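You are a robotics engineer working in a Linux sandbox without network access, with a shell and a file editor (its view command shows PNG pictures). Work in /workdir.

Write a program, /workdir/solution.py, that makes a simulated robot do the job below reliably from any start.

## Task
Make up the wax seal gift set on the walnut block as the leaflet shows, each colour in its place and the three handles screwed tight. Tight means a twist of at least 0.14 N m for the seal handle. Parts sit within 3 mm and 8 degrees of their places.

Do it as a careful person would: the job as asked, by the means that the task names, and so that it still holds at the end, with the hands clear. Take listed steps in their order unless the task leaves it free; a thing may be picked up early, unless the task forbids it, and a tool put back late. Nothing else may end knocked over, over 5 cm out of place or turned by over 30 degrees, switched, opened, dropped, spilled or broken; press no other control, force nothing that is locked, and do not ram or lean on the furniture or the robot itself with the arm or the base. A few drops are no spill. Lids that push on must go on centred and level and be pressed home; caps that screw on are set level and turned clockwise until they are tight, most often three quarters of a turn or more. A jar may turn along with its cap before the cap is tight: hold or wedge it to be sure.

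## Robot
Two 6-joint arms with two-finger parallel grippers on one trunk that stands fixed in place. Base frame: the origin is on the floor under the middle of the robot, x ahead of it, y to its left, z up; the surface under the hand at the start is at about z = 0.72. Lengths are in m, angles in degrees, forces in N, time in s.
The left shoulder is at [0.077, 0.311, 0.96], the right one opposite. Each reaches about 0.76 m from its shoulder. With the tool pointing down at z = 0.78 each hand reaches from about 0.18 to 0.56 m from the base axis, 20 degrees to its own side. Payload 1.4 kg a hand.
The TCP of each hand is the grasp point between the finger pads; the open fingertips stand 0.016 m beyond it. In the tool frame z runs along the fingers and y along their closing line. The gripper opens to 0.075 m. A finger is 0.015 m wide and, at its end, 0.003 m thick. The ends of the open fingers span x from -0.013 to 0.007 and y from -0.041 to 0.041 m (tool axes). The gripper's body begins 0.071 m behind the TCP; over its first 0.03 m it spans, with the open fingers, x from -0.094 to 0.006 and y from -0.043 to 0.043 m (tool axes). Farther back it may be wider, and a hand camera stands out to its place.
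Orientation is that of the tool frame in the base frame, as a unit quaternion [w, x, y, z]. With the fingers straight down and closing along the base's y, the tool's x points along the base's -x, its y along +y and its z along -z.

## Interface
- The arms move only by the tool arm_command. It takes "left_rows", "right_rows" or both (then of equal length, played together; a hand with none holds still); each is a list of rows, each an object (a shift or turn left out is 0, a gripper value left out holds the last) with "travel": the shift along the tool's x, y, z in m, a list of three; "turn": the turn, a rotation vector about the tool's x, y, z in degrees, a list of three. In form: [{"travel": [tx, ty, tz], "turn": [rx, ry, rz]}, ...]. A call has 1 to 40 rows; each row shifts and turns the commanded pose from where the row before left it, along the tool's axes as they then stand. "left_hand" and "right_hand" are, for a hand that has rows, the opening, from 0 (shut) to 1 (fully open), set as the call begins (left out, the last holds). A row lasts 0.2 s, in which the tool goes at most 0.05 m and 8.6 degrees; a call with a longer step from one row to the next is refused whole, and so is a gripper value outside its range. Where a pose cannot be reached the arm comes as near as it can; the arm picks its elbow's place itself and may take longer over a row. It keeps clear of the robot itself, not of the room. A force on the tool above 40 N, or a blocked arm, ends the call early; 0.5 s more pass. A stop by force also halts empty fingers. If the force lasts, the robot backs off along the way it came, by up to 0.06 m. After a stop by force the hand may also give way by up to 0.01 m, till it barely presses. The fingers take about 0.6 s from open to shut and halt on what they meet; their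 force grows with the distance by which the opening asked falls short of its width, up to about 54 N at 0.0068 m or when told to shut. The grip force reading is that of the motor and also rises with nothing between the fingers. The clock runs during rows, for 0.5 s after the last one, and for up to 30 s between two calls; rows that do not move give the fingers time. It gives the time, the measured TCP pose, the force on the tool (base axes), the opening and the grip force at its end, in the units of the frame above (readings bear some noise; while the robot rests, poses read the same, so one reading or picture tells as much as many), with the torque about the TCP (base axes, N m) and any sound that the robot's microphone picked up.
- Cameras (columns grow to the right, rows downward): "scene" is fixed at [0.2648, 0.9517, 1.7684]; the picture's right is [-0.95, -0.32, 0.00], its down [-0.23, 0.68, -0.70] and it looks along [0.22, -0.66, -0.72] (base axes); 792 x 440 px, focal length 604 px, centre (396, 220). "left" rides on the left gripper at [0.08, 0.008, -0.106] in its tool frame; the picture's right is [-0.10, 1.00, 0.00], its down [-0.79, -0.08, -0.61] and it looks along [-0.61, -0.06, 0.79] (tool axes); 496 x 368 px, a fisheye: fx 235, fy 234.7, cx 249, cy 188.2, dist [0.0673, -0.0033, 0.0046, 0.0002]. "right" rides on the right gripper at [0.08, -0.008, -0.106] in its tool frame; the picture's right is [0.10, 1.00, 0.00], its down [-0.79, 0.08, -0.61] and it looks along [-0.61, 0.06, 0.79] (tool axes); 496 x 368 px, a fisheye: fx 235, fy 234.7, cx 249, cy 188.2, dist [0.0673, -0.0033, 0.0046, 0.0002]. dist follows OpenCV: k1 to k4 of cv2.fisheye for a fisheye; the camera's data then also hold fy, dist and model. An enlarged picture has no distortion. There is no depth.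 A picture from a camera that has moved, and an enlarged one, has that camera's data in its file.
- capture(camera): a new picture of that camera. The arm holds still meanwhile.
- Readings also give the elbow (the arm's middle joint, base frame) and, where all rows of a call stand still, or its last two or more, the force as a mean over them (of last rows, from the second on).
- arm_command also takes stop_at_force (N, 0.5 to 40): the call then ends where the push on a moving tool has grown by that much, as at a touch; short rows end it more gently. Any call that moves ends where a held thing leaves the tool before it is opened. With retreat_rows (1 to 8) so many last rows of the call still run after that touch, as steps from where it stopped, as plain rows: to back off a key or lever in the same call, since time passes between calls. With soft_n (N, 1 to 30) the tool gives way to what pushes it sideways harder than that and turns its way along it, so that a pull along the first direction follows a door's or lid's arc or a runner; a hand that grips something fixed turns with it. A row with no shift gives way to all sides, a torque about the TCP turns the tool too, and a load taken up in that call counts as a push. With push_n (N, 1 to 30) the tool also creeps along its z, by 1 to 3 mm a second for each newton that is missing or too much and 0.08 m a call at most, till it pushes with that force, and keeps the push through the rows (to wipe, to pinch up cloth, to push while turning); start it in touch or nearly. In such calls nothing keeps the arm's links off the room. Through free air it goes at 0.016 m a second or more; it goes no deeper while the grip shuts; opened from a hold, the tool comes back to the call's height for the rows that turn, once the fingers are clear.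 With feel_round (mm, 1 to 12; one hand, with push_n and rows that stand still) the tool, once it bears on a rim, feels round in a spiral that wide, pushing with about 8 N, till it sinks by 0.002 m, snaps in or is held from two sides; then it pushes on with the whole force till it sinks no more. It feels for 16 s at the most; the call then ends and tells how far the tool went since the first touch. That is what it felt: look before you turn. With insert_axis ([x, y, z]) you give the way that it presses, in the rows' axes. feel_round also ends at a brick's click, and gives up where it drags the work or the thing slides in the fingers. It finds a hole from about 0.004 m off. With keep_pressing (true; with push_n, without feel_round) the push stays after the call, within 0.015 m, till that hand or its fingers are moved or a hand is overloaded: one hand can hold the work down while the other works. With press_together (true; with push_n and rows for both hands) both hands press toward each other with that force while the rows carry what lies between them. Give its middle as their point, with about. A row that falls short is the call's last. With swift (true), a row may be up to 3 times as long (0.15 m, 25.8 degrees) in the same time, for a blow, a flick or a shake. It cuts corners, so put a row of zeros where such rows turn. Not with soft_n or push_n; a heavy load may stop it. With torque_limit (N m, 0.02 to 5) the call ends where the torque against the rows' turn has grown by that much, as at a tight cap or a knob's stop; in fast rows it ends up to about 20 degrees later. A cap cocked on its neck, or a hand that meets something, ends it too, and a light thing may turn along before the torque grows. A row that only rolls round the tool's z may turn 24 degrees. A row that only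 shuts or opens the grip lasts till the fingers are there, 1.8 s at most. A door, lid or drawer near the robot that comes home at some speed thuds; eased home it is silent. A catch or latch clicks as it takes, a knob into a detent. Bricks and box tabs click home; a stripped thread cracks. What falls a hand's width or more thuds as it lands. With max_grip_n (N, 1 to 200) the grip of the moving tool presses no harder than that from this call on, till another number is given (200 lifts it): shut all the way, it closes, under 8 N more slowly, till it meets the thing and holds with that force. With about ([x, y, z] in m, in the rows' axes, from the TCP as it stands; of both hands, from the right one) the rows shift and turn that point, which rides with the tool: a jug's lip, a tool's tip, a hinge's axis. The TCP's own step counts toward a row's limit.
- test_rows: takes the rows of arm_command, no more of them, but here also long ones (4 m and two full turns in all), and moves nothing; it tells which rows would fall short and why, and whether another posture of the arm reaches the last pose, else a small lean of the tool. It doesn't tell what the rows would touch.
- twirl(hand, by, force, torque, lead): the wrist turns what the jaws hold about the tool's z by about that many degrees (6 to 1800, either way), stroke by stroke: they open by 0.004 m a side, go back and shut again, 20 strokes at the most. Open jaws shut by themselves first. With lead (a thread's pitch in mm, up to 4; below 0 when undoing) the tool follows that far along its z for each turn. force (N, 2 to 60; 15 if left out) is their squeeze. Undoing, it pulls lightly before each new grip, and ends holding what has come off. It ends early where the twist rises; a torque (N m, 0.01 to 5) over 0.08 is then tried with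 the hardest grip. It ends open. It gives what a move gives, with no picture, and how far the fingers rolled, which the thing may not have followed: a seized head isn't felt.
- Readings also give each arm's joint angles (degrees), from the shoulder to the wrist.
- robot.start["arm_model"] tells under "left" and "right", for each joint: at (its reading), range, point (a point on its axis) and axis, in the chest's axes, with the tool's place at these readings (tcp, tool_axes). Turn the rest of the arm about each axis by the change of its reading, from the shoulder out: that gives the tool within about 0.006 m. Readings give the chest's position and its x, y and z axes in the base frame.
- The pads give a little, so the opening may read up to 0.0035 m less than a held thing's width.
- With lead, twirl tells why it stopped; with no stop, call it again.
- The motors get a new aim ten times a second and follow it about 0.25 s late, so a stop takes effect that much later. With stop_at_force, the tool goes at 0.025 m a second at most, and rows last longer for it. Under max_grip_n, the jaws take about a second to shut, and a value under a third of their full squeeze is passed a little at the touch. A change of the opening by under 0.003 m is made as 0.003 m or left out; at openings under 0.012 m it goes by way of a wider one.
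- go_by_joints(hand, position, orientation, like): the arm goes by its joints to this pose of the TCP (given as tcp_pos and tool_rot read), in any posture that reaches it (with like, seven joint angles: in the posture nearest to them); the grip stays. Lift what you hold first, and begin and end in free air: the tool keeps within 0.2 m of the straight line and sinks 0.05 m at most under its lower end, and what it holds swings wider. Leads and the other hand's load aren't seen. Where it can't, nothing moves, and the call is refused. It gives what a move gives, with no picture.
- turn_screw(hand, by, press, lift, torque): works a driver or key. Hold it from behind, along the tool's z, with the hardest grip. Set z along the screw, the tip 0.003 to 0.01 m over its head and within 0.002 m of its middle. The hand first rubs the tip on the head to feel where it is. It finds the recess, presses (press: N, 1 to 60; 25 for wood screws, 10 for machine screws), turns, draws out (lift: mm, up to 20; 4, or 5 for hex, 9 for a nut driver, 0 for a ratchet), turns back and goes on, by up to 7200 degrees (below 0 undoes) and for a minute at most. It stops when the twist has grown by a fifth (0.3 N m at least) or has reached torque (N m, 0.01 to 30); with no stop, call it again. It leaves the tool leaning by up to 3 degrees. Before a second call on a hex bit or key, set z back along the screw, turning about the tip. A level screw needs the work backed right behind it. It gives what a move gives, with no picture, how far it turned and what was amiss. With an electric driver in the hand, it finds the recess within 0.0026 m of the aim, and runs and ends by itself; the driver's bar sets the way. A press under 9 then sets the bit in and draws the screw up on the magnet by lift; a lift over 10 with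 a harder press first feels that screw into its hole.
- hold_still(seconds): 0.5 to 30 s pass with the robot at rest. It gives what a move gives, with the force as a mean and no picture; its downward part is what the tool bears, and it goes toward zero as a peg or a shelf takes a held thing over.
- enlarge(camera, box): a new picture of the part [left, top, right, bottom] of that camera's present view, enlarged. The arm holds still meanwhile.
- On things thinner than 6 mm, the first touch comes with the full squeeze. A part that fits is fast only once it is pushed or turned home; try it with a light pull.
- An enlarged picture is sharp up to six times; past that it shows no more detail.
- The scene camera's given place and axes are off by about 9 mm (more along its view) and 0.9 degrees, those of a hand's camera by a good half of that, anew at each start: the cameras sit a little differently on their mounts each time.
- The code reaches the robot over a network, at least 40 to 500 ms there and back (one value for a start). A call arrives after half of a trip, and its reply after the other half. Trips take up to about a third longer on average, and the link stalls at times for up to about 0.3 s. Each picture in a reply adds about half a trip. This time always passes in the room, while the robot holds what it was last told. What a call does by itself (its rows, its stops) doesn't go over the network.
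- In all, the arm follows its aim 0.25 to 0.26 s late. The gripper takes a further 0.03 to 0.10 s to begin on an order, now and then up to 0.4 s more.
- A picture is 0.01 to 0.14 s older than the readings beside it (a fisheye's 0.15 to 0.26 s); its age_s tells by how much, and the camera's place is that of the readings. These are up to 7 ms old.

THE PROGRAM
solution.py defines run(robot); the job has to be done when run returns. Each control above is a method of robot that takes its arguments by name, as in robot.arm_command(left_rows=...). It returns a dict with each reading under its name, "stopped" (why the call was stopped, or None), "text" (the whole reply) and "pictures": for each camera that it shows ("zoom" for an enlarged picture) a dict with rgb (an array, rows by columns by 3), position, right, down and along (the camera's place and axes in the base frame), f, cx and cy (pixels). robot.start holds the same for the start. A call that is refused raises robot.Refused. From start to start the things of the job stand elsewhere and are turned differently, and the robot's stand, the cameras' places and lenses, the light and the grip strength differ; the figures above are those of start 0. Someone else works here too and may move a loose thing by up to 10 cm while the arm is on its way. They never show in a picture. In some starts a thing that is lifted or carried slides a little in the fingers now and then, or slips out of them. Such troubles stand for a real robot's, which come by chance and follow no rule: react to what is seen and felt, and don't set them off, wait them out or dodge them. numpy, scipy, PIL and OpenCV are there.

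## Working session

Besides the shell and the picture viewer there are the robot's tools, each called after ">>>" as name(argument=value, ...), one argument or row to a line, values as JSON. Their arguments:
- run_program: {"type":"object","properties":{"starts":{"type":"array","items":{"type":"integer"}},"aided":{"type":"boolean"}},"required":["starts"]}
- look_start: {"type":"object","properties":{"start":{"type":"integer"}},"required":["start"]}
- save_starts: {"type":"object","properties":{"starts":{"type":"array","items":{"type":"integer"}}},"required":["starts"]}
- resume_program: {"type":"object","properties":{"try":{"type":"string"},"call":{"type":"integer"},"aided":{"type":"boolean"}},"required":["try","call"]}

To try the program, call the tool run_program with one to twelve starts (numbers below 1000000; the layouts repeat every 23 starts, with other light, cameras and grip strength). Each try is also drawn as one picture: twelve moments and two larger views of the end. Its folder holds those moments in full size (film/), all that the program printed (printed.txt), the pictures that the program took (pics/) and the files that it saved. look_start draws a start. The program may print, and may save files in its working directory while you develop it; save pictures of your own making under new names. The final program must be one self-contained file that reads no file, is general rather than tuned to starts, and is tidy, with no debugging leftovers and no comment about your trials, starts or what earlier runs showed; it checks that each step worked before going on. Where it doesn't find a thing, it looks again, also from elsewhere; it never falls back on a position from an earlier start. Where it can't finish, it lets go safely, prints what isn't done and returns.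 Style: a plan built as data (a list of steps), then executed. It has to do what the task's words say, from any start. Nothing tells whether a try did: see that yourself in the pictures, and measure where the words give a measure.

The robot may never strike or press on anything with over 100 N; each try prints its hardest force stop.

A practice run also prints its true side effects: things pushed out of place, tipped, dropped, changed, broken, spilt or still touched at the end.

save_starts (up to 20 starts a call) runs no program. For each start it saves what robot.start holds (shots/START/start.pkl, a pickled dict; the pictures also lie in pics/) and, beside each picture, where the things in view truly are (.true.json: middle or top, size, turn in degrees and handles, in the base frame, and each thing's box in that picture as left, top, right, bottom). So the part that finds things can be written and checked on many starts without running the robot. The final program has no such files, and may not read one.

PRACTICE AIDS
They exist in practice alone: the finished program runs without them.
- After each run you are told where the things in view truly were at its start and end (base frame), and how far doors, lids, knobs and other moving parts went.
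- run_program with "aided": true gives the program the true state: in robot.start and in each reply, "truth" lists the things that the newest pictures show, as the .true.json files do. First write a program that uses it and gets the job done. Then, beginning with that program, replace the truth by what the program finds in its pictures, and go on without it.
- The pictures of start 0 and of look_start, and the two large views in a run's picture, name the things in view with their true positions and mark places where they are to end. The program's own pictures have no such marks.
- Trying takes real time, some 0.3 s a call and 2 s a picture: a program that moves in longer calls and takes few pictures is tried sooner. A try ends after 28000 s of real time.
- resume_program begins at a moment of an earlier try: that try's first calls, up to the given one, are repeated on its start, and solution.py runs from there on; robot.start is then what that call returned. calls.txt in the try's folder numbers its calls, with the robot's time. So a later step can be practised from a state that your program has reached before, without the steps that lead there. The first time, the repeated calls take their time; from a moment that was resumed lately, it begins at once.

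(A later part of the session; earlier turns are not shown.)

```bash
cd /workdir/dev && cat hand.py
```

```text
# ---------------------------------------------------------------- the robot

SIDE = {"left": 1.0, "right": -1.0}
JOINT_RANGE = np.array([[-140, 140], [-88, 118], [16, 175], [-88, 88], [-88, 88], [-118, 118]], float)
UPPER_ARM, FOREARM, ELBOW_KINK, BENT_ELBOW = 0.264, 0.2523, 13.77, 45
WRIST = np.array([-0.044, 0, -0.1663])
PADS = np.array([-2, 0, 7]) * MM
FULL_OPENING, PAD_GIVE = 0.075, 0.033 * MM


def finger_solids(side):
    """A finger whose pad lies at y = 0, from sections (z, x from, x to, y from, y to)."""
    sections = [(16, -4.3, 5, 0, 2), (14, -6.8, 6.5, 0, 2.7), (-12, -29, 6.5, 0, 7.5), (-53, -80, 6.5, 3.8, 25)]
    corners = [[(x, side * y, z) for x in (a, b) for y in (c, d)] for z, a, b, c, d in sections]
    return [Solid(np.concatenate(part) * MM) for part in (corners[:3], corners[2:])]


FINGERS = {side: Shape(*finger_solids(side)) for side in (-1, 1)}
PALM = Shape(box((-90, -43, -101), (8, 43, -62)))
BODY = Shape(*PALM.solids, box((55, -28, -135), (106, 28, -92)), prism(polygon(8, 30) - (44, 0), -330, -101))


def tool_pose(p, heading=0.0, lean=0.0):
    """Fingers down, turned to a heading and leaning out along it, with the camera behind."""
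    return shift(p) @ turn(Z * heading) @ turn(Y * (180 - lean))


def hub(name):
    return np.array([0.06, 0.3 * SIDE[name], 0.96])


def joint_angles(name, T):
    x, z = T[..., :3, 0], T[..., :3, 2]
    wrist = T[..., :3, 3] + T[..., :3, :3] @ WRIST - hub(name)
    outward = unit(wrist * [1, 1, 0])
    pitch = np.arctan2((z * outward).sum(-1), z[..., 2]) % (2 * np.pi)
    out = (wrist * outward).sum(-1) - 0.02 - 0.074 * np.sin(pitch)
    up = wrist[..., 2] - 0.074 * np.cos(pitch)
    upper, fore = UPPER_ARM, FOREARM
    cosine = (out ** 2 + up ** 2 - upper ** 2 - fore ** 2) / (2 * upper * fore)
    bend = np.arccos(np.clip(cosine, -1, 1))
    shoulder = np.arctan2(out, up) - np.arctan2(fore * np.sin(bend), upper + fore * np.cos(bend))
    elbow = bend + np.radians(ELBOW_KINK)
    level = np.cos(pitch)[..., None] * outward - np.sin(pitch)[..., None] * Z
    return np.degrees(np.stack([
        np.arctan2(wrist[..., 1], wrist[..., 0]), shoulder, elbow - np.maximum(cosine - 1, 0), pitch - shoulder - elbow,
        np.arcsin(np.clip((z * np.cross(Z, outward)).sum(-1), -1, 1)),
        np.arctan2((np.cross(level, x) * z).sum(-1), (level * x).sum(-1))], -1))


def pose_at(name, angles):
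    base, shoulder, elbow, wrist, side, roll = angles
    arm = shift(hub(name)) @ turn(Z * base) @ shift(0.02 * X) @ turn(Y * shoulder)
    arm = arm @ shift(UPPER_ARM * Z) @ turn(Y * (elbow - ELBOW_KINK)) @ shift(FOREARM * Z) @ turn(Y * (wrist + ELBOW_KINK))
    return arm @ shift(0.074 * Z) @ turn(-X * side) @ turn(Z * roll) @ shift(-WRIST)


def bent(name, T, by):
    """Where a tool pose goes when the joints turn on by some degrees."""
    angles = joint_angles(name, T)
    return pose_at(name, angles + by) @ inv(pose_at(name, angles)) @ T


def blend(A, B, part):
    rotation, travel = offset(A, B)
    return nudged(A, rotation * part, travel * part)


def between(A, B, step=0.04, degrees=7.5):
    rotation, travel = offset(A, B)
    count = int(max(1, np.ceil(length(travel) / step), np.ceil(length(rotation) / degrees)))
    return [blend(A, B, (i + 1) / count) for i in range(count)]


def paced(name, chain, pace):
    """The rows, call by call, that go along a chain of poses with a gentle start and end.

    No joint turns faster than the pace, and the elbow the slower the straighter it is."""
    angles = joint_angles(name, np.array(chain))
    angles[:, 2] = 100 * np.log(np.maximum(angles[:, 2] - ELBOW_KINK, 8))
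    turns = abs(np.diff(angles, axis=0)).max(1).clip(0, 60)
    clock, ramp = np.r_[0, np.cumsum(np.maximum(1, turns / pace))], int(min(turns.max(), pace) / 2.5)
    calls = int(np.ceil(clock[-1] / (40 - ramp)))
    ticks = np.arange(int(np.ceil(clock[-1] / calls)) + ramp) + 1
    progress = np.r_[0, np.cumsum(np.tile(np.minimum(ticks, ticks[::-1]).clip(0, ramp + 1), calls))]
    places = np.interp(progress / progress[-1] * clock[-1], clock, range(len(chain)))
    poses = np.array([blend(chain[int(at)], chain[int(np.ceil(at))], at % 1) for at in places])
    rows = [{"travel": S[:3, 3].tolist(), "turn": turn_of(S).tolist()} for S in inv(poses[:-1]) @ poses[1:]]
    return [rows[i:i + len(ticks)] for i in range(0, len(rows), len(ticks))]


class Setback(Exception):
    """A step has not worked."""


Load = namedtuple("Load", "part hold width")


class Hand:
    """One arm with its camera.

    Its poses are true ones in the block's frame. They follow from the readings by where the robot stands (base),
    what the joints' readings lack (bias) and what the last picture showed beyond that (error)."""

    def __init__(self, robot, name):
        self.robot, self.name, self.reply = robot, name, robot.start
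        self.lens = robot.start["pictures"][name]
        self.base, self.bias, self.error = np.eye(4), np.zeros(6), np.zeros((2, 3))
        self.doubt, self.anchors = np.diag([30.0, 30, 30, 5, 3, 3, 3, 3, 3]) ** 2, []
        self.aim, self.load, self.parked = self.reading, None, False
        axes = np.array([self.lens[k] for k in ("right", "down", "along")]).T
        self.mount = inv(self.reading) @ frame(Rotation.from_matrix(axes).as_matrix(), self.lens["position"])

    def read(self, what):
        return self.reply[f"{self.name}_{what}"]

    @property
    def reading(self):
        return frame(Rotation.from_quat(np.roll(self.read("tool_rot"), -1)).as_matrix(), self.read("tcp_pos"))

    @property
    def pose(self):
        return nudged(self.reckoned(), *self.error)

    @property
    def width(self):
        return self.read("width")

    @property
    def holding(self):
        return self.load is not None and self.width > 3 * MM

    def reckoned(self, more=0):
        return self.base @ bent(self.name, self.reading, self.bias + more)

    def as_read(self, T):
        return bent(self.name, inv(self.base) @ nudged(T, *-self.error), -self.bias)

    def correct(self, tool, anchor):
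        """Takes a pose for the true one. An anchor in a new posture also improves base and bias, by a Kalman step."""
        def gap(T):
            rotation, travel = offset(self.reckoned(), T)
            return np.r_[travel / MM, rotation]

        angles, at_ease = joint_angles(self.name, self.reading), length(offset(self.reading, self.aim)[1]) < 4 * MM
        if anchor and at_ease and all(abs(angles - other).max() > 8 for other in self.anchors):
            H = np.c_[np.eye(6)[:, :3], np.transpose([gap(self.reckoned(more)) for more in np.eye(6)])]
            gain = self.doubt @ H.T @ inv(H @ self.doubt @ H.T + np.diag([1.5] * 3 + [0.45] * 3) ** 2)
            step = gain @ gap(tool)
            self.base, self.bias = shift(step[:3] * MM) @ self.base, self.bias + step[3:]
            self.doubt = self.doubt - gain @ H @ self.doubt
            self.anchors.append(angles)
        self.error = np.array(offset(self.reckoned(), tool))

    def outward(self, point):
        """The level way from the shoulder to a point."""
        return (point - apply(self.base, hub(self.name))) * [1, 1, 0]

    def angles(self, T):
        return joint_angles(self.name, inv(self.base) @ T) - self.bias

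    def room(self, T):
        """Degrees left to the nearest joint's end or to the robot's body, or mm to the full reach; below zero it is out of reach."""
        angles = self.angles(T)
        inward, bend = -SIDE[self.name] * angles[..., 0], angles[..., 2] - ELBOW_KINK
        body = np.minimum(70 - inward, 170 - angles[..., 2] - np.maximum(inward, 12))
        joints = np.minimum(angles - JOINT_RANGE[:, 0], JOINT_RANGE[:, 1] - angles).min(-1)
        return np.min([joints, body, 0.0157 * bend * abs(bend) + 2], 0)

    def gripper(self):
        return [(FINGERS[s], self.pose @ shift(s * Y * self.width / 2)) for s in (-1, 1)] + [(PALM, self.pose)]

    def carried(self):
        return [(self.load.part.form.shape, self.pose @ inv(self.load.hold))] if self.load else []

    def command(self, rows, opening=None, **options):
        if opening is not None:
            options[f"{self.name}_hand"] = float(np.clip(opening / FULL_OPENING, 0, 1))
        self.parked, self.reply = False, self.robot.arm_command(**{f"{self.name}_rows": rows}, **options)
        if self.reply["stopped"]:
            self.aim = self.reading
        if self.load and abs(self.width - self.load.width) > 5 * MM:
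            self.load = self.load._replace(width=self.width)
            raise Setback(f"the {self.load.part.name} has slipped")
        if self.reply["stopped"] and "stop_at_force" not in options:
            raise Setback(f"the {self.name} arm was stopped: {self.reply['stopped']}")

    def settle(self):
        for _ in range(5):
            before = self.reading
            self.command([{}])
            if alike(self.reading, before, 0.4, 0.25):
                return

    def follow(self, poses, pace=10, pressing=False, **options):
        """Leads the tool through poses. In free air, a part of what it then lags behind its aim is made up for."""
        chain = [self.aim]
        for T in poses if len(poses) else [self.pose]:
            chain += between(chain[-1], self.as_read(T), 0.047, 8.2)
        calls, self.aim = paced(self.name, chain, pace), chain[-1]
        for rows in calls:
            self.command(rows, **options)
            if self.reply["stopped"]:
                break
        self.settle()
        if not pressing:
            rotation, travel = offset(self.reading, self.aim)
            self.aim = nudged(self.reading, (0.7 * rotation).clip(-0.6, 0.6), (0.7 * travel).clip(-2 * MM, 2 * MM))

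    def move(self, T, step=0.02, **options):
        self.follow(between(self.pose, T, step), **options)

    def shut(self, force):
        self.command([{}] * 3, 0, max_grip_n=force)

    def open(self, opening):
        self.load = None
        self.command([{}] * 3, opening)

    def arc(self, *vias):
        """Poses from here through some others with the joints turning evenly, within their ranges and the elbow bent."""
        angles, path = self.angles(np.array([self.pose, *vias])), []
        on_way = angles[1:-1]
        on_way[:, 2] = np.maximum(on_way[:, 2], ELBOW_KINK)
        on_way[:, 1:4] += np.outer(np.maximum(BENT_ELBOW - on_way[:, 2], 0), [-0.5, 1, -0.5])
        on_way[:] = on_way.clip(JOINT_RANGE[:, 0] + 5, JOINT_RANGE[:, 1] - 5)
        for first, last in zip(angles, angles[1:]):
            count, excess = 1, 1
            while excess >= 1 and abs(last - first).max() > 0.1:
                count = int(np.ceil(count * excess * 1.01))
                poses = [self.base @ pose_at(self.name, q + self.bias) for q in np.linspace(first, last, count)]
                excess = max(max(length(r) / 8, length(p) / 0.045) for r, p in map(offset, poses, poses[1:]))
                path += poses[1:] * int(excess < 1)
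        return path

    def vantages(self, point, distance, aside=0):
        """Poses that show a point above the fingertips, with costs that favour near and steep views."""
        found = []
        for factor, above, lean in product((1, 1.2, 1.45, 1.75), (21, 31), range(-10, 50, 5)):
            T = tool_pose([0, 0, 0], bearing(self.outward(point)) + aside, lean)
            sight = T @ self.mount @ turn(X * above) @ shift(Z * distance * factor)
            T = shift(point - sight[:3, 3]) @ T
            if self.room(T) > 20:
                found.append((factor / abs(sight[2, 2]) ** 1.5 + 0.03 * above, T))
        return sorted(found, key=lambda f: f[0])

    def look(self, point, radius):
        """An enlarged picture of what lies round a point."""
        local = apply(inv(self.pose @ self.mount), point)
        off_axis = min(np.arctan2(length(local[:2]), local[2]), 1.0)
        bent = off_axis * np.polyval(np.r_[self.lens["dist"][::-1], 1], off_axis ** 2)
        pixel = unit(local[:2]) * bent * self.lens["f"] + [self.lens["cx"], self.lens["cy"]]
        half = np.clip(np.arctan2(radius, length(local)) * self.lens["f"], 40, 110)
        middle = np.clip(pixel, half, np.array(self.lens["rgb"].shape[1::-1]) - half)
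        return self.enlarge(np.r_[middle - half, middle + half])

    def enlarge(self, window):
        picture = self.robot.enlarge(camera=self.name, box=[int(v) for v in window])["pictures"]["zoom"]
        return View(picture, self.pose @ self.mount)

    def calibrate(self):
        """Finds how the camera sits on its mount from where the open fingertips show."""
        view, tool = self.enlarge([149, 130, 349, 330]), self.pose
        dark = np.clip((np.percentile(view.tone[..., 0], 85) - 0.35 - view.tone[..., 0]) / 0.4, 0, 1)
        fingers = Shape(*[Solid(s.corners + side * Y * self.width / 2) for side in FINGERS for s in FINGERS[side].solids])
        roots = [(Shape(box((-90, -80, -101), (8, 80, -35))), tool)]
        T, score = max((fit(view, fingers, tool @ shift(np.array([x, y, 0]) * MM), 0.2, 6, roots, dark, 14, tool, np.zeros(3))
                        for x, y in product(range(-10, 11, 5), repeat=2)), key=lambda f: f[1])
        if score > 0.35:
            self.mount = inv(T @ shift(0.9 * MM * Z)) @ view.pose
        return score > 0.35
```

```bash
cd /workdir/dev && cat see.py
```

```text
# ---------------------------------------------------------------- finding things

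NEAREST = 0.02


@dataclass(eq=False)
class Sighting:
    part: Part
    pose: np.ndarray
    score: float
    distance: float


def middle_of(part, T):
    return apply(T, part.form.shape.middle)


def nearest_turn(form, goal, T):
    return max(goal @ form.turns, key=lambda G: (G[:3, :3] * T[:3, :3]).sum())


def attitude(form, up, yaw, middle=(0, 0, 0)):
    """The pose of a part with its middle at a place and one of its directions pointing up."""
    return shift(middle) @ turn(Z * yaw) @ turn(swing(up, Z)) @ shift(-form.shape.middle)


def silhouette(view, things, size=None, corner=0, scale=1):
    mask = np.zeros(size or view.rgb.shape[:2], np.uint8)
    for shape, T in things:
        for solid in shape.solids:
            points = apply(T, solid.corners)
            if ((points - view.eye) @ view.pose[:3, 2]).min() < NEAREST:
                points = apply(T, spread(*solid.ends, 0.01)[0])
                points = points[(points - view.eye) @ view.pose[:3, 2] > NEAREST]
            if len(points):
                pixels = (view.pixels(points) - corner) * scale
                cv2.fillConvexPoly(mask, cv2.convexHull(np.int32(np.rint(8 * pixels))), 1, shift=3)
    return mask.astype(np.float32)


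def grown(mask, pixels):
    disc = cv2.getStructuringElement(cv2.MORPH_ELLIPSE, (2 * int(abs(pixels) + 0.5) + 1,) * 2)
    return (cv2.dilate if pixels > 0 else cv2.erode)(mask, disc)


def search_block(view, middle):
    """The poses near a place at which pale pockets in a green frame match the picture best."""
    step, half, reach = 4, np.array([23, 37]), 85
    pockets, top, border = np.zeros((3, *(2 * half[::-1] + 1)), np.float32)
    for place, outline in POCKETS.values():
        cv2.fillPoly(pockets, [np.int32(8 * ((outline(0) + place) / step + half))], 1, shift=3)
    cv2.fillPoly(top, [np.int32(rectangle(145, 255) / step + half)], 1)
    cv2.polylines(border, [np.int32(rectangle(162, 272) / step + half)], True, 1, 3)
    pattern = np.dstack([pockets / pockets.sum() - (top - pockets) / (top - pockets).sum(), border / border.sum()])
    signs = np.dstack([view.likeness("pale"), view.likeness("green")])
    grid = np.dstack(np.meshgrid(*[np.arange(-reach, reach + 1) * step * MM] * 2, [0]))
    found = []
    for pitch, yaw in product((-6, -3, 0, 3, 6), range(0, 360, 5)):
        T = turn(view.pose[:3, 0] * pitch, view.eye) @ shift(middle) @ turn(Z * yaw)
        pixels = view.pixels(apply(T, grid))
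        score = cv2.matchTemplate(sample(signs, pixels) * view.shows(pixels)[..., None], pattern, cv2.TM_CCORR)
        _, best, _, (i, j) = cv2.minMaxLoc(score)
        found.append((best, T @ shift(grid[j + half[1], i + half[0]])))
    return [T for _, T in sorted(found, key=lambda f: -f[0])[:8]]


def guesses(view, form, spot, evidence, earlier):
    """Poses near a spot at which a part, lying as it did earlier or another way, covers the evidence well."""
    cell, inner, outer = form.shape.radius / 16, 22, 36
    scale, centre = length(spot - view.eye) / view.f / cell, view.pixels(spot)
    pixels = centre + np.dstack(np.meshgrid(*[np.arange(-outer, outer + 1)] * 2)) / scale
    patch = sample(evidence, pixels) * view.shows(pixels, 0)
    sight, tries, kept = unit(spot - view.eye), [], []
    poses = [shift(spot - apply(T, form.shape.middle)) @ T for T in earlier]
    poses += [attitude(form, up, yaw, spot) for up, yaw in product(form.rests + form.leanings, range(0, 360, form.yaw_step))]
    for i, T in enumerate(poses):
        mask = silhouette(view, [(form.skin, T)], (2 * inner + 1,) * 2, centre - inner / scale, scale)
        _, cover, _, place = cv2.minMaxLoc(cv2.matchTemplate(patch, mask, cv2.TM_CCORR))
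        tries.append((cover * (1.05 if i < len(earlier) else form.usual(T) ** 0.5), T, place))
    tries.sort(key=lambda t: -t[0])
    for cover, T, place in tries:
        if len(kept) == form.guesses or (kept and cover < 0.7 * tries[0][0]):
            break
        if all(form.apart(T, other) > 20 for other in kept):
            ray = view.rays(centre + (np.array(place) + inner - outer) / scale)
            kept.append(shift(view.eye + ray * ((spot - view.eye) @ sight) / (ray @ sight) - spot) @ T)
    return kept


def landed(view, part, T):
    """The poses along the line of sight at which a part touches the ground, the nearest to the given one first."""
    sight = unit(middle_of(part, T) - view.eye)
    ahead = FOOTING.landings(apply(T, part.form.shape.surface), sight, np.arange(-80, 80, 0.5) * MM)
    return [shift(sight * d) @ T for d in sorted(ahead, key=abs)] or [T]


def judge(view, part, T, like, clear, blockers):
    """Fits a part to the picture and rates how well its edges, its colour and its footing agree."""
    form, sight = part.form, middle_of(part, T) - view.eye
    distance, sight = length(sight), unit(sight)
    level = np.ptp(SURFACE.heights[SURFACE.cells(apply(T, form.shape.surface))]) < MM
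    tilt = 2 if level and form.lean(T) < 1 else 8
    slack = (3 + 25 * distance * length(sight[:2]) / abs(sight[2])) / abs(sight[2])
    span = max(4.0, 3 * MM * view.f / distance)
    T, edges = fit(view, form.shape, T, [tilt, tilt, 8], 2.5 * np.eye(3) + np.outer(sight, sight) * slack / 2,
                   blockers, view.outline(part.colour), span)
    mask = silhouette(view, [(form.skin, T)])
    beside = grown(mask, span) * (1 - grown(silhouette(view, [(form.shape, T)]), 1)) * (4 if part.colour == "white" else 1)
    covered = (mask * like).sum()
    colour = covered / (covered + (mask * (1 - like) * clear).sum() + (beside * like).sum() + 1)
    whole = min(1, 1.3 * covered / (mask.sum() + 1)) * view.shows(view.pixels(apply(T, form.shape.corners))).mean()
    lacking = landed(view, part, T)[0][:3, 3] - T[:3, 3]
    footing = 0.5 + 0.5 / (1 + (length(lacking) / MM / slack / 2) ** 2)
    footing *= np.interp(form.lean(T), [4, 10], [1, 0.7 if level else 1]) * np.interp(-sight[2], [0.2, 0.4], [0.3, 1])
    T = shift(lacking * np.interp(distance, [0.12, 0.3], [0.5, 1])) @ T
    return Sighting(part, T, edges * colour * np.sqrt(whole) * footing * form.usual(T), distance)


def colour_map(view, colour, faded):
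    """How much each pixel looks like a part of this colour, given what of the fixture lies behind it."""
    like = view.likeness(colour, faded)
    if colour == "green":
        rim = silhouette(view, [(Shape(FRAME), HERE)]) * (1 - silhouette(view, [(Shape(BLOCK), HERE)]))
        return like * (1 - 0.5 * grown(rim, 4))
    if colour == "white":
        return like * (1 - 0.5 * grown(silhouette(view, [(FLOORS, HERE)]), 5))
    if colour == "gold":
        dull = np.clip(6 * (view.tone[..., 2] - 0.3), 0, 1) * (abs(view.tone[..., 1] - 0.35) < 0.3)
        return np.maximum(like, dull * (1 - grown(silhouette(view, [(FIXTURE, HERE)]), 4)))
    return like


def identify(view, parts, spot, like, clear, blockers, earlier):
    """The best account of a patch of colour: one of some parts, as it was seen earlier or in a new pose."""
    earlier = [s for s in earlier if s.part in parts and length(middle_of(s.part, s.pose) - spot) < 0.06
               and silhouette(view, [(s.part.form.shape, s.pose)], (1, 1), view.pixels(spot)).any()]
    starts = [(s.part, s.pose) for s in earlier]
    starts += [(part, T) for part in parts
               for guess in guesses(view, part.form, spot, like - (1 - like) * clear, [s.pose for s in earlier if s.part is part])
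               for T in landed(view, part, guess)]
    best = None
    while starts:
        new = max((judge(view, part, T, like, clear, blockers) for part, T in starts), key=lambda s: s.score)
        if best and new.score < best.score + 0.02:
            break
        best, starts = new, [(new.part, new.pose @ slide) for slide in new.part.form.slides]
    return best


def detect(view, parts, blockers, earlier):
    """The parts that show in a picture."""
    found, blockers = [], list(blockers)
    taken = grown(silhouette(view, blockers), 2)
    for colour in dict.fromkeys(part.colour for part in parts):
        vivid, like = (colour_map(view, colour, faded) * (1 - taken) for faded in (False, True))
        left = grown(grown(np.uint8(vivid > 0.6), -3), 3)
        while left.any():
            _, labels, stats, centres = cv2.connectedComponentsWithStats(left)
            blob = 1 + stats[1:, cv2.CC_STAT_AREA].argmax()
            ray = view.rays(centres[blob])
            distance = min(GROUND.landings((view.eye - 8 * MM * Z)[None], ray, np.arange(0.04, 1, MM)), default=1)
            spot, area = view.eye + distance * ray, stats[blob, cv2.CC_STAT_AREA] * (distance / view.f / MM) ** 2
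            fitting = [p for p in parts if p.colour == colour and 0.12 * (p.form.shape.radius / MM) ** 2 < area < 4000]
            on_table = -0.34 < spot[0] < 0.3 and abs(spot[1]) < 0.56
            best = on_table and identify(view, fitting, spot, like, 1 - taken, blockers + [(RAISED, HERE)], earlier)
            if best and best.score > 0.15:
                found.append(best)
                blockers.append((best.part.form.shape, best.pose))
                mask = grown(silhouette(view, blockers[-1:]), MM * view.f / distance)
                taken, like = np.maximum(taken, mask), like * (1 - mask)
                left = grown(grown(left * np.uint8(1 - mask), -3), 3)
            else:
                left[labels == blob] = 0
    return found


def refit(view, part, T, blockers, turns, shifts, pivot=None, starts=(HERE,)):
    """The pose of a part that is known to be about somewhere, and how well it fits."""
    span, blockers = MM * view.f / length(middle_of(part, T) - view.eye), blockers + [(RAISED, HERE)]

    def best_from(poses, spans):
        return max((fit(view, part.form.shape, P, turns, shifts, blockers, view.outline(part.colour), span * mm, T, pivot)
                    for P, mm in product(poses, spans)), key=lambda f: f[1])

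    found, _ = best_from([start @ T for start in starts], (1.5, 4))
    return best_from([found @ slide for slide in [HERE, *part.form.slides]], (1, 2.5))


def in_fingers(view, part, T, tool, blockers):
    """The pose of a held part and how well it fits. That it has swung or slid is believed only if that fits better."""
    closing, pads = tool[:3, 1], apply(tool, 10 * MM * Z)
    across, spin = np.outer(closing, closing), np.outer(T[:3, 2], T[:3, 2])
    freedom = 1.5 * np.eye(3) + 7 * (across + spin), 3 * np.eye(3) - 2 * across, apply(inv(T), pads)
    kept = refit(view, part, T, blockers, *freedom)
    if kept[1] > 0.55:
        return kept
    slides = [shift(tool[:3, :3] @ [x * MM, 0, z * MM]) @ turn(closing * swung, pads)
              for x, z in ((0, 0), (7, 0), (-7, 0), (0, 6)) for swung in (0, 15, -15)]
    slid = refit(view, part, T, blockers, *freedom, slides)
    return slid if slid[1] > kept[1] + 0.12 else kept


def astray(view, form, T, goal):
    """How far the corners of a part seem from their places at the most; depth, which shows less well, counts less."""
    corners = apply(T, form.shape.corners)
    off, sight = corners - apply(nearest_turn(form, goal, T), form.shape.corners), unit(corners - view.eye)
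    return length(off - 0.5 * sight * (off * sight).sum(1, keepdims=True)).max()


class Landmarks:
    """The edges that a picture should show of the fixture and of the parts that are in their places."""
    middle = np.zeros(3)

    def __init__(self, view, placed, blockers, gap):
        found, fixture = [], (FIXTURE, HERE)
        for thing in [fixture, *placed]:
            shape, T = thing
            points, along, pale = shape.edges(apply(inv(T), view.eye), gap)
            points, along = apply(T, points), along @ T[:3, :3].T
            keep = view.shows(view.pixels(points)) & ((points[:, 2] > 0.5 * MM) | (thing is fixture))
            keep[keep] = ~view.hidden(points[keep], blockers + [other for other in placed if other is not thing])
            found.append((points[keep], along[keep], pale[keep] & (thing is fixture)))
        self.found = [np.concatenate(x) for x in zip(*found)]

    def edges(self, eye, gap):
        return self.found


def localise(view, tool, point, placed, blockers):
    """The tool's pose as the set in a picture tells it, and how much of the block's top (0 to 1) bears that out."""
    top = ring(np.array(list(product(range(-70, 71, 10), range(-125, 126, 10)))), 0) * MM
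    shown = (view.shows(view.pixels(top)) & ~view.hidden(top, blockers)).mean()
    if shown < 0.08:
        return tool, 0.0
    span, pale = MM * view.f / length(point - view.eye), view.likeness("pale")
    marks = Landmarks(view, placed, blockers, 5 * MM / span)
    starts = [(0, 0, 1.5), (0, 0, 4), *ring(polygon(6, 4), 2)]
    T, score = max((fit(view, marks, shift(view.pose[:3, :2] @ [x, y] * MM), 0.8, 3, [], pale, max(3, span * mm), HERE, tool[:3, 3])
                    for x, y, mm in starts), key=lambda f: f[1])
    return inv(T) @ tool, shown * (score > 0.3)
```

```bash
cd /workdir/dev && cat plan.py
```

```text
# ---------------------------------------------------------------- planning

MARGINS = (0, 1, 3, 7, 14)
NARROW_GAP = 3 * MM
HOVER = 45 * MM
SET_DOWN, MAKESHIFT, RAKING = 4.0, 3.0, 14.0


def gripper_points():
    """Points on the gripper, their margins' grades, and how far each moves along y with the opening and the grip."""
    rows = []
    for shape, side in ((FINGERS[-1], -0.5), (FINGERS[1], 0.5), (BODY, 0)):
        grade = 1 + (shape.surface[:, 2] < 4 * MM) + (shape.surface[:, 2] < -25 * MM)
        cells = np.round(shape.surface / np.array([0, 3.5, 7, 18])[grade, None] / MM)
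        for i in np.unique(np.c_[cells, grade], axis=0, return_index=True)[1]:
            rows += [(*shape.surface[i], grade[i], side, 0)] + [(*shape.surface[i], 1, 0, side)] * int(grade[i] == 1)
    return np.array(rows)


GRIPPER = gripper_points()


class Obstacles:
    """The things on the table, each layer with a wider margin round them."""

    def __init__(self, things):
        self.relief = Relief(things, GROUND.heights)
        self.layers = np.array([self.relief.widened(mm).heights + mm * MM for mm in MARGINS])

    def touches(self, points, layer, allowed=0.0):
        return (points[..., 2] + allowed < self.layers[(layer, *self.relief.cells(points))]).any(-1)

    def crowding(self, T, opening, width):
        """A cost for tool poses: 0 with ample room, more as the gripper nears things, infinite where it meets them."""
        points = GRIPPER[:, :3] + Y * (np.outer(opening, GRIPPER[:, 4]) + np.outer(width, GRIPPER[:, 5]))[..., None]
        points = points @ T[:, :3, :3].transpose(0, 2, 1) + T[:, None, :3, 3]
        grade = GRIPPER[:, 3].astype(int)
        near_leaflet = (points[..., 0] - 0.4 * (points[..., 2] - TABLE) - 0.15).max(1).clip(0, 0.1)
        yielding = np.outer((opening - width) * T[:, 2, 1], -GRIPPER[:, 4]).clip(0, 5 * MM)
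        return np.where(self.touches(points, 0, 0.5 * MM + yielding), np.inf,
                        3 * self.touches(points, grade) + 0.7 * self.touches(points, grade + 1) + 10 * near_leaflet)

    def effort(self, hand, poses, opening, width):
        """A cost for tool poses that also counts how hard they are to reach."""
        T = poses.reshape(-1, 4, 4)
        opening, width = (np.broadcast_to(v, poses.shape[:-2]).ravel() for v in (opening, width))
        cost = np.full(len(T), np.inf)
        open_to = np.flatnonzero((T[:, 2, :3] @ BODY.corners.T).min(1) + T[:, 2, 3] > TABLE)
        room = np.minimum(hand.room(T[open_to]) - 8 * abs(T[open_to, 2, 1]), hand.room(hovering(T[open_to], HOVER)) + 3)
        open_to, room = open_to[room > 7], room[room > 7]
        cost[open_to] = np.interp(room, [7, 12, 20, 45], [4, 2, 0.6, 0])
        across = -SIDE[hand.name] * apply(inv(hand.base), T[:, :3, 3])[:, 1]
        cost += np.interp(across, [0.05, 0.15, 0.25], [0, 1, 30])
        cost += np.interp(abs(T[:, 2, 1]), [0, 0.25, 0.5, 0.7, 0.8, 0.95], [0, 0.1, 0.9, 2.9, 8, 25])
        for i in np.array_split(open_to, len(open_to) // 500 + 1):
            cost[i] += self.crowding(T[i], opening[i], width[i])
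        return cost.reshape(poses.shape[:-2])

    def risk(self, hand, path, opening):
        """A cost for leading the gripper and its load along a path."""
        points = GRIPPER[:, :3] + Y * (opening * GRIPPER[:, 4:5] + hand.width * GRIPPER[:, 5:6])
        if hand.load:
            points = np.r_[points, apply(inv(hand.load.hold), hand.load.part.form.shape.surface)]
        poses = np.array([hand.pose] + [T for A, B in zip([hand.pose] + path, path) for T in between(A, B, 0.01, 3)])
        points = points @ poses[:, :3, :3].transpose(0, 2, 1) + poses[:, None, :3, 3]
        return (10 * self.touches(points, 2) + self.touches(points, 4, -15 * MM)).sum() + 0.05 * len(poses)

    def risk_at(self, T, opening):
        return self.touches(apply(T, GRIPPER[:, :3] + Y * opening * GRIPPER[:, 4:].sum(1, keepdims=True)), 4, -15 * MM)

    def is_free(self, spot, radius):
        low, high = (self.relief.cells(spot + d) for d in (-radius, radius))
        return self.relief.heights[low[0]:high[0], low[1]:high[1]].max() < TABLE + MM


def hovering(T, height):
    """Tool poses drawn back upward, without moving toward either finger."""
    closing, back = T[..., :3, 1], T.copy()
    back[..., :3, 3] += height * unit(Z - closing * closing[..., 2:])
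    return back


def remote(hands, point):
    return min(length(hand.outward(point)) for hand in hands) > 0.64


@cache
def grips(form):
    """The tool's poses on a part: the ways to hold it, and the ways to take it that lead to them."""
    holds, takes, finger = [], [], FINGERS[1].surface
    for pinch in form.pinches:
        for lean in pinch.angles:
            local = tool_pose([0, 0, 0], 0, lean) @ shift(-PADS if pinch.depth is None else np.array([-0.5, 0, -12.5]) * MM)
            if pinch.depth is not None:
                x, _, z = apply(local, finger).T
                local = shift(-Z * (z[abs(x) < 13 * MM].min() + pinch.depth * MM)) @ local
            width, cost = pinch.width * MM, pinch.cost + (pinch.depth is not None) * ((lean - 15) / 75) ** 2
            ways = [(0, pinch.gap * MM, 0), (0, NARROW_GAP, 0.8)]
            ways += [(skew, NARROW_GAP + abs(skew) / 8 * MM, abs(skew) / 8) for skew in (-24, -12, 12, 24) if pinch.yields]
            for skew, gap, extra in ways:
                askew = turn(X * skew, -Z * (pinch.depth or 0) * MM / 2)
                takes.append((pinch.place @ askew @ local, width + 2 * gap, cost + extra, len(holds)))
            holds.append((pinch.place @ local, width, cost))
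    return [np.array(column) for column in zip(*holds)], [np.array(column) for column in zip(*takes)]


Take = namedtuple("Take", "hand grip hold opening width cost makeshift")
Rake = namedtuple("Rake", "hand grip path opening cost")


class Route:
    """How a part gets to its goal: straight, or by being set down on the table and taken anew."""

    def __init__(self, form, goal, hands, obstacles=None):
        self.form, self.goal, self.hands, self.obstacles = form, goal, hands, obstacles
        (self.holds, self.widths, self.hold_costs), self.takes = grips(form)

    def placing(self, hand, poses, holds, widths):
        """The cost of each hold on the part at each pose, for each of its turns."""
        tools = self.form.turns[:, None] @ holds
        costs = [self.obstacles.effort(hand, T @ tools, widths + 2 * NARROW_GAP, widths) for T in poses.reshape(-1, 4, 4)]
        return np.reshape(costs, poses.shape[:-2] + tools.shape[:2])

    def arriving(self, hand, holds, widths, height=0):
        """The same at the goal, where it also counts whether the camera has a good view."""
        eyes = (self.goal @ self.form.turns[:, None] @ holds @ hand.mount)[..., :3, 3]
        poor_view = np.interp(angle(eyes - self.goal[:3, 3], Z), *self.form.views)
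        return self.placing(hand, shift(height * Z) @ self.goal, holds, widths) + poor_view

    @cached_property
    def stops(self):
        """Poses in which to let go over free spots of the table; the first of each row is where the part settles."""
        form, stops = self.form, []
        for y in (-0.28, -0.14, 0, 0.14, 0.28):
            spots = [apply(self.hands[0].base, [x, y + aside, 0]) for x in (0.36, 0.32, 0.28) for aside in (0, 0.04, -0.04)]
            spot = next((s for s in spots if self.obstacles.is_free(s, form.shape.radius + 0.025)), None)
            for up, yaw in product(form.rests[:form.stable] if spot is not None else [], range(0, 360, 20)):
                T = attitude(form, up, yaw, spot)
                if all(form.apart(T, row[0]) > 5 or length(T[:2, 3] - row[0][:2, 3]) > 0.1 for row in stops[-36:]):
                    row = [T @ turn(tip * (up is form.rests[0]), form.shape.middle) for tip in [0 * X] + form.tips]
                    stops.append([shift(Z * (TABLE + (3 if i else 0.5) * MM - apply(P, form.shape.corners)[:, 2].min())) @ P
                                  for i, P in enumerate(row)])
        return np.array(stops).reshape(-1, 1 + len(form.tips), 4, 4)

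    def letting_go(self, hand, holds, widths):
        tipped = (np.arange(self.stops.shape[1]) > 0)[:, None, None]
        return self.placing(hand, self.stops, holds, widths) + tipped + SET_DOWN

    @cached_property
    def direct(self):
        return {hand: np.where(self.hold_costs < MAKESHIFT, self.arriving(hand, self.holds, self.widths).min(0), np.inf)
                for hand in self.hands}

    @cached_property
    def onward(self):
        """The cost that remains from each hold, and from each stop."""
        letting = {hand: self.letting_go(hand, self.holds, self.widths).min(2) for hand in self.hands}
        from_hold = dict(self.direct)
        for _ in range(3):
            from_stop = np.min([(letting[hand][:, 0] - SET_DOWN + self.hold_costs + from_hold[hand]).min(1)
                                for hand in self.hands], 0)
            for hand in self.hands:
                by_stop = (letting[hand].min(1) + from_stop[:, None]).min(0, initial=np.inf)
                from_hold[hand] = np.minimum(self.direct[hand], by_stop)
        return from_hold, from_stop

    def take(self, T, surcharge):
        """The best way to take the part where it lies, or to rake it first. surcharge adds to the cost of a hand's poses."""
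        poses, openings, costs, hold = self.takes
        on_part = self.form.turns[:, None] @ poses
        taking = {hand: self.obstacles.effort(hand, T @ on_part, openings, self.widths[hold]) + costs
                  + surcharge(hand, T @ on_part) for hand in self.hands}

        def best(remaining):
            hand = min(self.hands, key=lambda h: (taking[h] + remaining[h][hold]).min())
            total = taking[hand] + remaining[hand][hold]
            k, i = np.unravel_index(total.argmin(), total.shape)
            return total[k, i], Take(hand, on_part[k, i], self.form.turns[k] @ self.holds[hold[i]], openings[i],
                                     self.widths[hold[i]], taking[hand][k, i], self.hold_costs[hold[i]] >= MAKESHIFT)

        total, take = best(self.direct)
        if total > SET_DOWN + 1.5:
            total, take = best(self.onward[0])
        take = take if total < np.inf else take._replace(cost=np.inf)
        if total == np.inf or remote(self.hands, apply(T, self.form.shape.middle)):
            return min(take, self.rake(T), key=lambda way: way.cost)
        return take

    def rake(self, T):
        """The best way to lay shut fingers flat over the crest of a far part and roll it nearer."""
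        surface, relief = apply(T, self.form.shape.surface), Relief([(self.form.shape, T)])
        crest = surface[surface[:, 2] > surface[:, 2].max() - 2 * MM].mean(0)
        overlaps, fingers, rakes = np.arange(-4, 27, 3) * MM, np.r_[FINGERS[-1].surface, FINGERS[1].surface], []
        for hand, aside, lean, roll in product(self.hands, range(-12, 13, 4), (56, 62, 68, 72), (-90, 90)):
            out = hand.outward(crest)
            flat = tool_pose(crest, bearing(out) + aside, lean) @ turn(Z * roll) @ shift(-16 * MM * Z)
            poses = np.array([shift(unit(out) * overlap) @ flat for overlap in overlaps])
            poses[:, 2, 3] -= [relief.gap(apply(P, fingers)).min() + 8 * MM for P in poses]
            blocked = self.obstacles.touches(surface - unit(out) * (overlaps - overlaps[0])[:, None, None], 4, (MARGINS[4] + 3) * MM)
            costs = RAKING + np.interp(hand.room(poses), [2.5, 15], [1.5, 0], left=np.inf) - overlaps / (6 * MM) + 6 * blocked
            costs += self.obstacles.crowding(poses, *np.zeros((2, len(poses)))) / 2 + abs(unit(out) @ T[:3, 2])
            k = 2 + costs[2:].argmin()
            path = [inv(T) @ shift(unit(out) * (overlaps[i] - overlaps[k])) @ poses[i] for i in range(k, -1, -1)]
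            rakes.append(Rake(hand, path[0], path, 0, costs[k]))
        return min(rakes, key=lambda r: r.cost)

    def put(self, hand, hold, width, makeshift):
        """Where to bring the part as it is held: a pose or None, and whether that is the goal, which a makeshift hold rules out."""
        holds, widths = hold[None], np.array([width])
        at_goal = self.arriving(hand, holds, widths, 3 * MM)[:, 0] + (np.inf if makeshift else 0)
        best = at_goal.min(), self.goal @ self.form.turns[at_goal.argmin()], True
        if best[0] > SET_DOWN + 1 and len(self.stops):
            total = self.letting_go(hand, holds, widths)[..., 0] + self.onward[1].clip(0, 50)[:, None, None]
            stop, tip, k = np.unravel_index(total.argmin(), total.shape)
            best = min(best, (total.min(), self.stops[stop, tip] @ self.form.turns[k], False), key=lambda b: b[0])
        return best[1] if best[0] < np.inf else None, best[2]
```

```bash
cd /workdir/dev && sed -n 1,260p work.py
```

```text
# ---------------------------------------------------------------- the work

LIKELY, CLOSE = 0.25, 0.3
ON_STUD, SCREWED_HOME, STUD_TOP = 21 * MM, 16 * MM, 25 * MM
PRESS = 5 * MM
STROKE_OPENING, STROKE_GRIP, STROKE_PACE, TWIST = 43 * MM, 45, 6, 0.2


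def seat_of(pocket):
    return shift(np.r_[np.array(POCKETS[pocket][0]) * MM, -POCKET_DEPTH])


def highest_corner(form, T, goal):
    """How far the underside of a part is above where it belongs, at the most."""
    home = apply(nearest_turn(form, goal, T), form.shape.corners)
    return (apply(T, form.shape.corners) - home)[home[:, 2] < goal[2, 3] + MM, 2].max()


def spiral(radius):
    """Level shifts that wind outward to a radius in mm."""
    return [0.24 * MM * a * np.array([np.cos(a), np.sin(a), 0]) for a in np.sqrt(np.arange(0, (radius / 0.24) ** 2, 11))]


def resting_pose(hand):
    return hand.base @ tool_pose([0.3, 0.45 * SIDE[hand.name], 0.96])


class Bench:
    """The two hands, and what they know of the things on the table."""

    def __init__(self, robot):
        self.hands = [Hand(robot, name) for name in SIDE]
        self.sightings, self.placed, self.upset, self.failed_grips = [], {}, set(), []

    def fixed(self, but=()):
        return [(PARTS[name].form.shape, T) for name, T in self.placed.items() if name not in but]

    def loose(self, but=None):
        return [(s.part.form.shape, s.pose) for s in self.sightings if s is not but and s.score > LIKELY]

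    def things(self):
        return self.fixed() + self.loose()

    # Getting about

    def travel(self, hand, T, opening=None):
        """Brings a hand to a pose, with the other hand out of the way."""
        for other in self.hands:
            if other is not hand:
                self.park(other)
        self.fly(hand, T, opening)

    def fly(self, hand, T, opening=None):
        """Moves as high over the things as it has to."""
        obstacles, hand.error = Obstacles(self.things()), np.zeros((2, 3))
        paths = [hand.arc(*[shift(Z * max(0, level - P[2, 3])) @ P for P in (hand.pose, T)], T)
                 for level in (-1, 0.06, 0.1, 0.14, 0.19)]
        hand.follow(min(paths, key=lambda path: obstacles.risk(hand, path, max(opening or 0, hand.width))), opening=opening)

    def park(self, hand):
        if not hand.parked:
            self.fly(hand, resting_pose(hand))
            hand.parked = True

    def withdraw(self, hand):
        up = hovering(hand.pose, HOVER)
        hand.move(up if hand.room(up) > 5 else hand.pose @ shift(-HOVER * Z))

    # Looking

    def observe(self, hand, point, radius, doubtful=(), anchor=True):
        """Takes a picture, and corrects the hand's pose by the block and the parts that are surely in their places."""
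        view, sure = hand.look(point, radius), [name for name in self.placed if name not in doubtful]
        blockers = hand.gripper() + hand.carried() + self.loose() + self.fixed(but=sure)
        tool, shown = localise(view, hand.pose, point, self.fixed(but=doubtful), blockers)
        if shown:
            hand.correct(tool, anchor and shown > 0.25)
            view.pose = tool @ hand.mount
        return view

    def search(self, hand, point, radius):
        """Looks for loose parts round a point and brings the sightings up to date."""
        view, blockers = self.observe(hand, point, radius), hand.gripper() + self.fixed()
        found = detect(view, [p for p in PARTS.values() if p.name not in self.placed], blockers, self.sightings)

        def in_plain_view(s):
            corners = apply(s.pose, s.part.form.shape.corners)
            return (length(corners - view.eye).max() < CLOSE + 0.05 and view.shows(view.pixels(corners), 15).all()
                    and view.hidden(corners + 4 * MM * Z, blockers + [(RAISED, HERE)]).mean() < 0.2)

        def worth(s):
            return s.score / (s.distance + 0.3)

        self.sightings = [s for s in self.sightings if not in_plain_view(s)]
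        for new in found:
            rivals = [s for s in self.sightings if s not in found and s.part.colour == new.part.colour
                      and length(middle_of(s.part, s.pose) - middle_of(new.part, new.pose))
                      < 0.55 * (s.part.form.shape.radius + new.part.form.shape.radius)]
            if all(worth(new) > 0.8 * worth(s) for s in rivals):
                self.sightings = [s for s in self.sightings if s not in rivals] + [new]
        return found

    def face(self, point, distance, aside=0):
        """Brings the hand that has the best view of a point there."""
        things, options = self.fixed() + [(RAISED, HERE)], []
        things = [(shape, T) for shape, T in things if shape.distance(apply(inv(T), point)) > 0]
        obstacles = Obstacles(self.things())
        for hand in self.hands:
            across = max(0, -SIDE[hand.name] * apply(inv(hand.base), point)[1])
            for cost, T in hand.vantages(point, distance, aside):
                eye = (T @ hand.mount)[:3, 3]
                cost += any(shape.entry(apply(inv(P), eye), apply(inv(P), point[None])) < 0.9 for shape, P in things)
                cost += 10 * obstacles.risk_at(T, hand.width) + 0.3 * hand.parked + 3 * across
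                options.append((cost, hand, T))
        if not options:
            return None
        _, hand, T = min(options, key=lambda o: o[0])
        self.travel(hand, T)
        return hand

    def look_at(self, point, distance, radius, aside=0):
        hand = self.face(point, distance, aside)
        return self.search(hand, point, radius) if hand else []

    def take_bearings(self, hand, point, distance, aside):
        """Searches a picture for the whole block, and tells whether the hand has learnt from it."""
        for _, T in hand.vantages(point, distance, aside)[:1]:
            hand.follow(hand.arc(T))
            view = hand.look(point, 0.19)
            block, score = max((fit(view, FIXTURE, T, 3, 10, hand.gripper(), view.likeness("pale"), 14)
                                for T in search_block(view, point)), key=lambda f: f[1])
            if score > 0.45 and (not hand.anchors or alike(block, HERE, 60, 12)):
                tool = inv(block) @ hand.pose
                if not hand.anchors:
                    hand.base = inv(shift(block[:3, 3]) @ turn(Z * bearing(block[:3, 0])))
                hand.correct(tool, anchor=True)
                hand.error = np.zeros((2, 3))
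                return True
        return False

    def find_block(self):
        """Each hand finds how its camera sits, and sees the block from several sides."""
        for hand in self.hands:
            hand.follow(hand.arc(resting_pose(hand)), opening=FULL_OPENING)
        for hand in self.hands:
            calibrated = bool(hand.anchors) or hand.calibrate()
            for x, y, aside in ((0.54, 0.03, 0), (0.54, 0.03, 20), (0.5, 0.2, 0), (0.5, -0.12, 0), (0.38, 0.03, 0)):
                point = np.array([x, y * SIDE[hand.name], 0.72 - TABLE])
                if not calibrated:
                    hand.follow(hand.arc(tool_pose([0.35, point[1] + 0.15 * SIDE[hand.name], 0.96], aside)))
                    calibrated = hand.calibrate()
                if calibrated and not hand.anchors:
                    self.take_bearings(hand, point, 0.42, aside)
            if not hand.anchors:
                raise Setback("the block was not found")
            for distance, aside in ((0.32, 35), (0.32, -35), (0.25, 0)):
                self.take_bearings(hand, np.zeros(3), distance, aside * SIDE[hand.name])
            self.park(hand)

    def survey(self, aside=0):
        for x, y in ((0.11, 0.13), (0.11, 0.39), (-0.16, 0.39), (-0.16, 0.13),
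                     (-0.16, -0.13), (-0.16, -0.39), (0.11, -0.39), (0.11, -0.13)):
            self.look_at(np.array([x, y, -15 * MM]), 0.36, 0.165, aside)

    def find(self, part):
        """Looks closely wherever a part may be, from several sides, till it is seen well."""
        for aside, enough in ((0, 0.38), (35, 0.32), (-35, 0.26)):
            tried = []
            if aside:
                self.survey(aside / 2)
            for _ in range(5):
                leads = [s for s in self.sightings if s.part.colour == part.colour
                         and all(length(middle_of(s.part, s.pose) - p) > 0.03 for p in tried)]
                if not leads:
                    break
                lead = max(leads, key=lambda s: s.score + 1 if s.part is part else s.distance - s.score)
                spot = middle_of(lead.part, lead.pose)
                found = self.look_at(spot, 0.2, 0.06 if lead.score > LIKELY else 0.12, aside)
                good = [s for s in found if s.part is part and s.score > enough]
                if good:
                    return max(good, key=lambda s: s.score)
                near = [s for s in found if s.part.colour == part.colour and length(middle_of(s.part, s.pose) - spot) < 0.03]
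                if not any(s.score > LIKELY for s in near):
                    self.look_at(spot, 0.34, 0.17, aside)
                tried.append(spot)
        raise Setback(f"the {part.name} was not found")

    def watch(self, hand, point=None):
        """Looks how the part sits in the fingers, and tells its pose."""
        part, hold, _ = hand.load
        point = middle_of(part, hand.pose @ inv(hold)) if point is None else point
        view = self.observe(hand, point, part.form.shape.radius + 0.03)
        T, score = in_fingers(view, part, hand.pose @ inv(hold), hand.pose, hand.gripper() + self.fixed())
        if score < 0.22:
            raise Setback(f"the {part.name} does not show in the fingers")
        hand.load = hand.load._replace(hold=inv(T) @ hand.pose)
        return T

    def sits(self, view, hand, name, slack=0):
        """Whether a picture shows a part where it was put."""
        part, goal = PARTS[name], self.placed[name]
        T, score = refit(view, part, goal, hand.gripper() + self.fixed([name]), 3, [1.5, 1.5, 3])
        return score > 0.3 and astray(view, part.form, T, goal) < part.form.play + slack

    def amiss(self, *names, slack=0):
        """The parts that are not in their places, after looks from other sides too where that is in doubt."""
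        places = {name: middle_of(PARTS[name], self.placed[name]) for name in names if name in self.placed}
        amiss = []
        for half in (-1, 1):
            doubtful = [name for name in places if places[name][1] * half > 0]
            for aside in (0, 35, -35):
                middle = np.mean([places[name] for name in doubtful], 0) if doubtful else None
                if doubtful and (hand := self.face(middle, 0.24, aside)):
                    view = self.observe(hand, middle, 0.085, doubtful)
                    doubtful = [name for name in doubtful if not self.sits(view, hand, name, slack)]
            amiss += doubtful
        return amiss

    def check(self, *names):
        """A part that is out of place counts as loose again; a handle, or a die under one, as not yet tight."""
        amiss = self.amiss(*names)
        for name, T in [(name, self.placed[name]) for name in amiss]:
            handles = {other for other, P in self.placed.items() if PARTS[other].form is HANDLE and length(P[:2, 3] - T[:2, 3]) < 0.01}
            self.upset |= handles
            if not handles:
                self.lose(PARTS[name], T)
        if amiss:
            raise Setback(f"not in place: {', '.join(amiss)}")

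    def lose(self, part, T):
        """Notes where to look first for a part that is loose."""
        self.placed.pop(part.name, None)
        self.upset.add(part.name)
        middle = middle_of(part, T)
        self.sightings.append(Sighting(part, shift(Z * min(0, 0.03 - GROUND.gap(middle))) @ T, LIKELY, CLOSE))

    # Handling

    def approach(self, part, goal):
        """Brings an open hand over a part, ready for a grip from which there is a way to the goal."""
        seen, hand, route = self.find(part), None, Route(part.form, goal, self.hands)
        for _ in range(6):
            def surcharge(candidate, T):
                failed = sum(3.0 * alike(T, other, 25, 25) for other in self.failed_grips)
                return failed - (0 if candidate is not hand else 1.5 * alike(hovering(T, HOVER), hand.pose, 20, 14))

            route.obstacles = Obstacles(self.fixed() + self.loose(but=seen))
            take = route.take(seen.pose, surcharge)
            if take.cost == np.inf:
                raise Setback(f"there is no way to grip the {part.name}")
            over = hovering(seen.pose @ take.grip, HOVER)
            if take.hand is hand and alike(over, hand.pose, 20, 14):
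                return take, seen, route
            hand = take.hand
            self.travel(hand, over, take.opening)
            found = self.search(hand, middle_of(part, seen.pose), 0.075)
            found = [s for s in found if s.part is part and s.score > max(LIKELY, 0.5 * seen.score)]
            if found:
```

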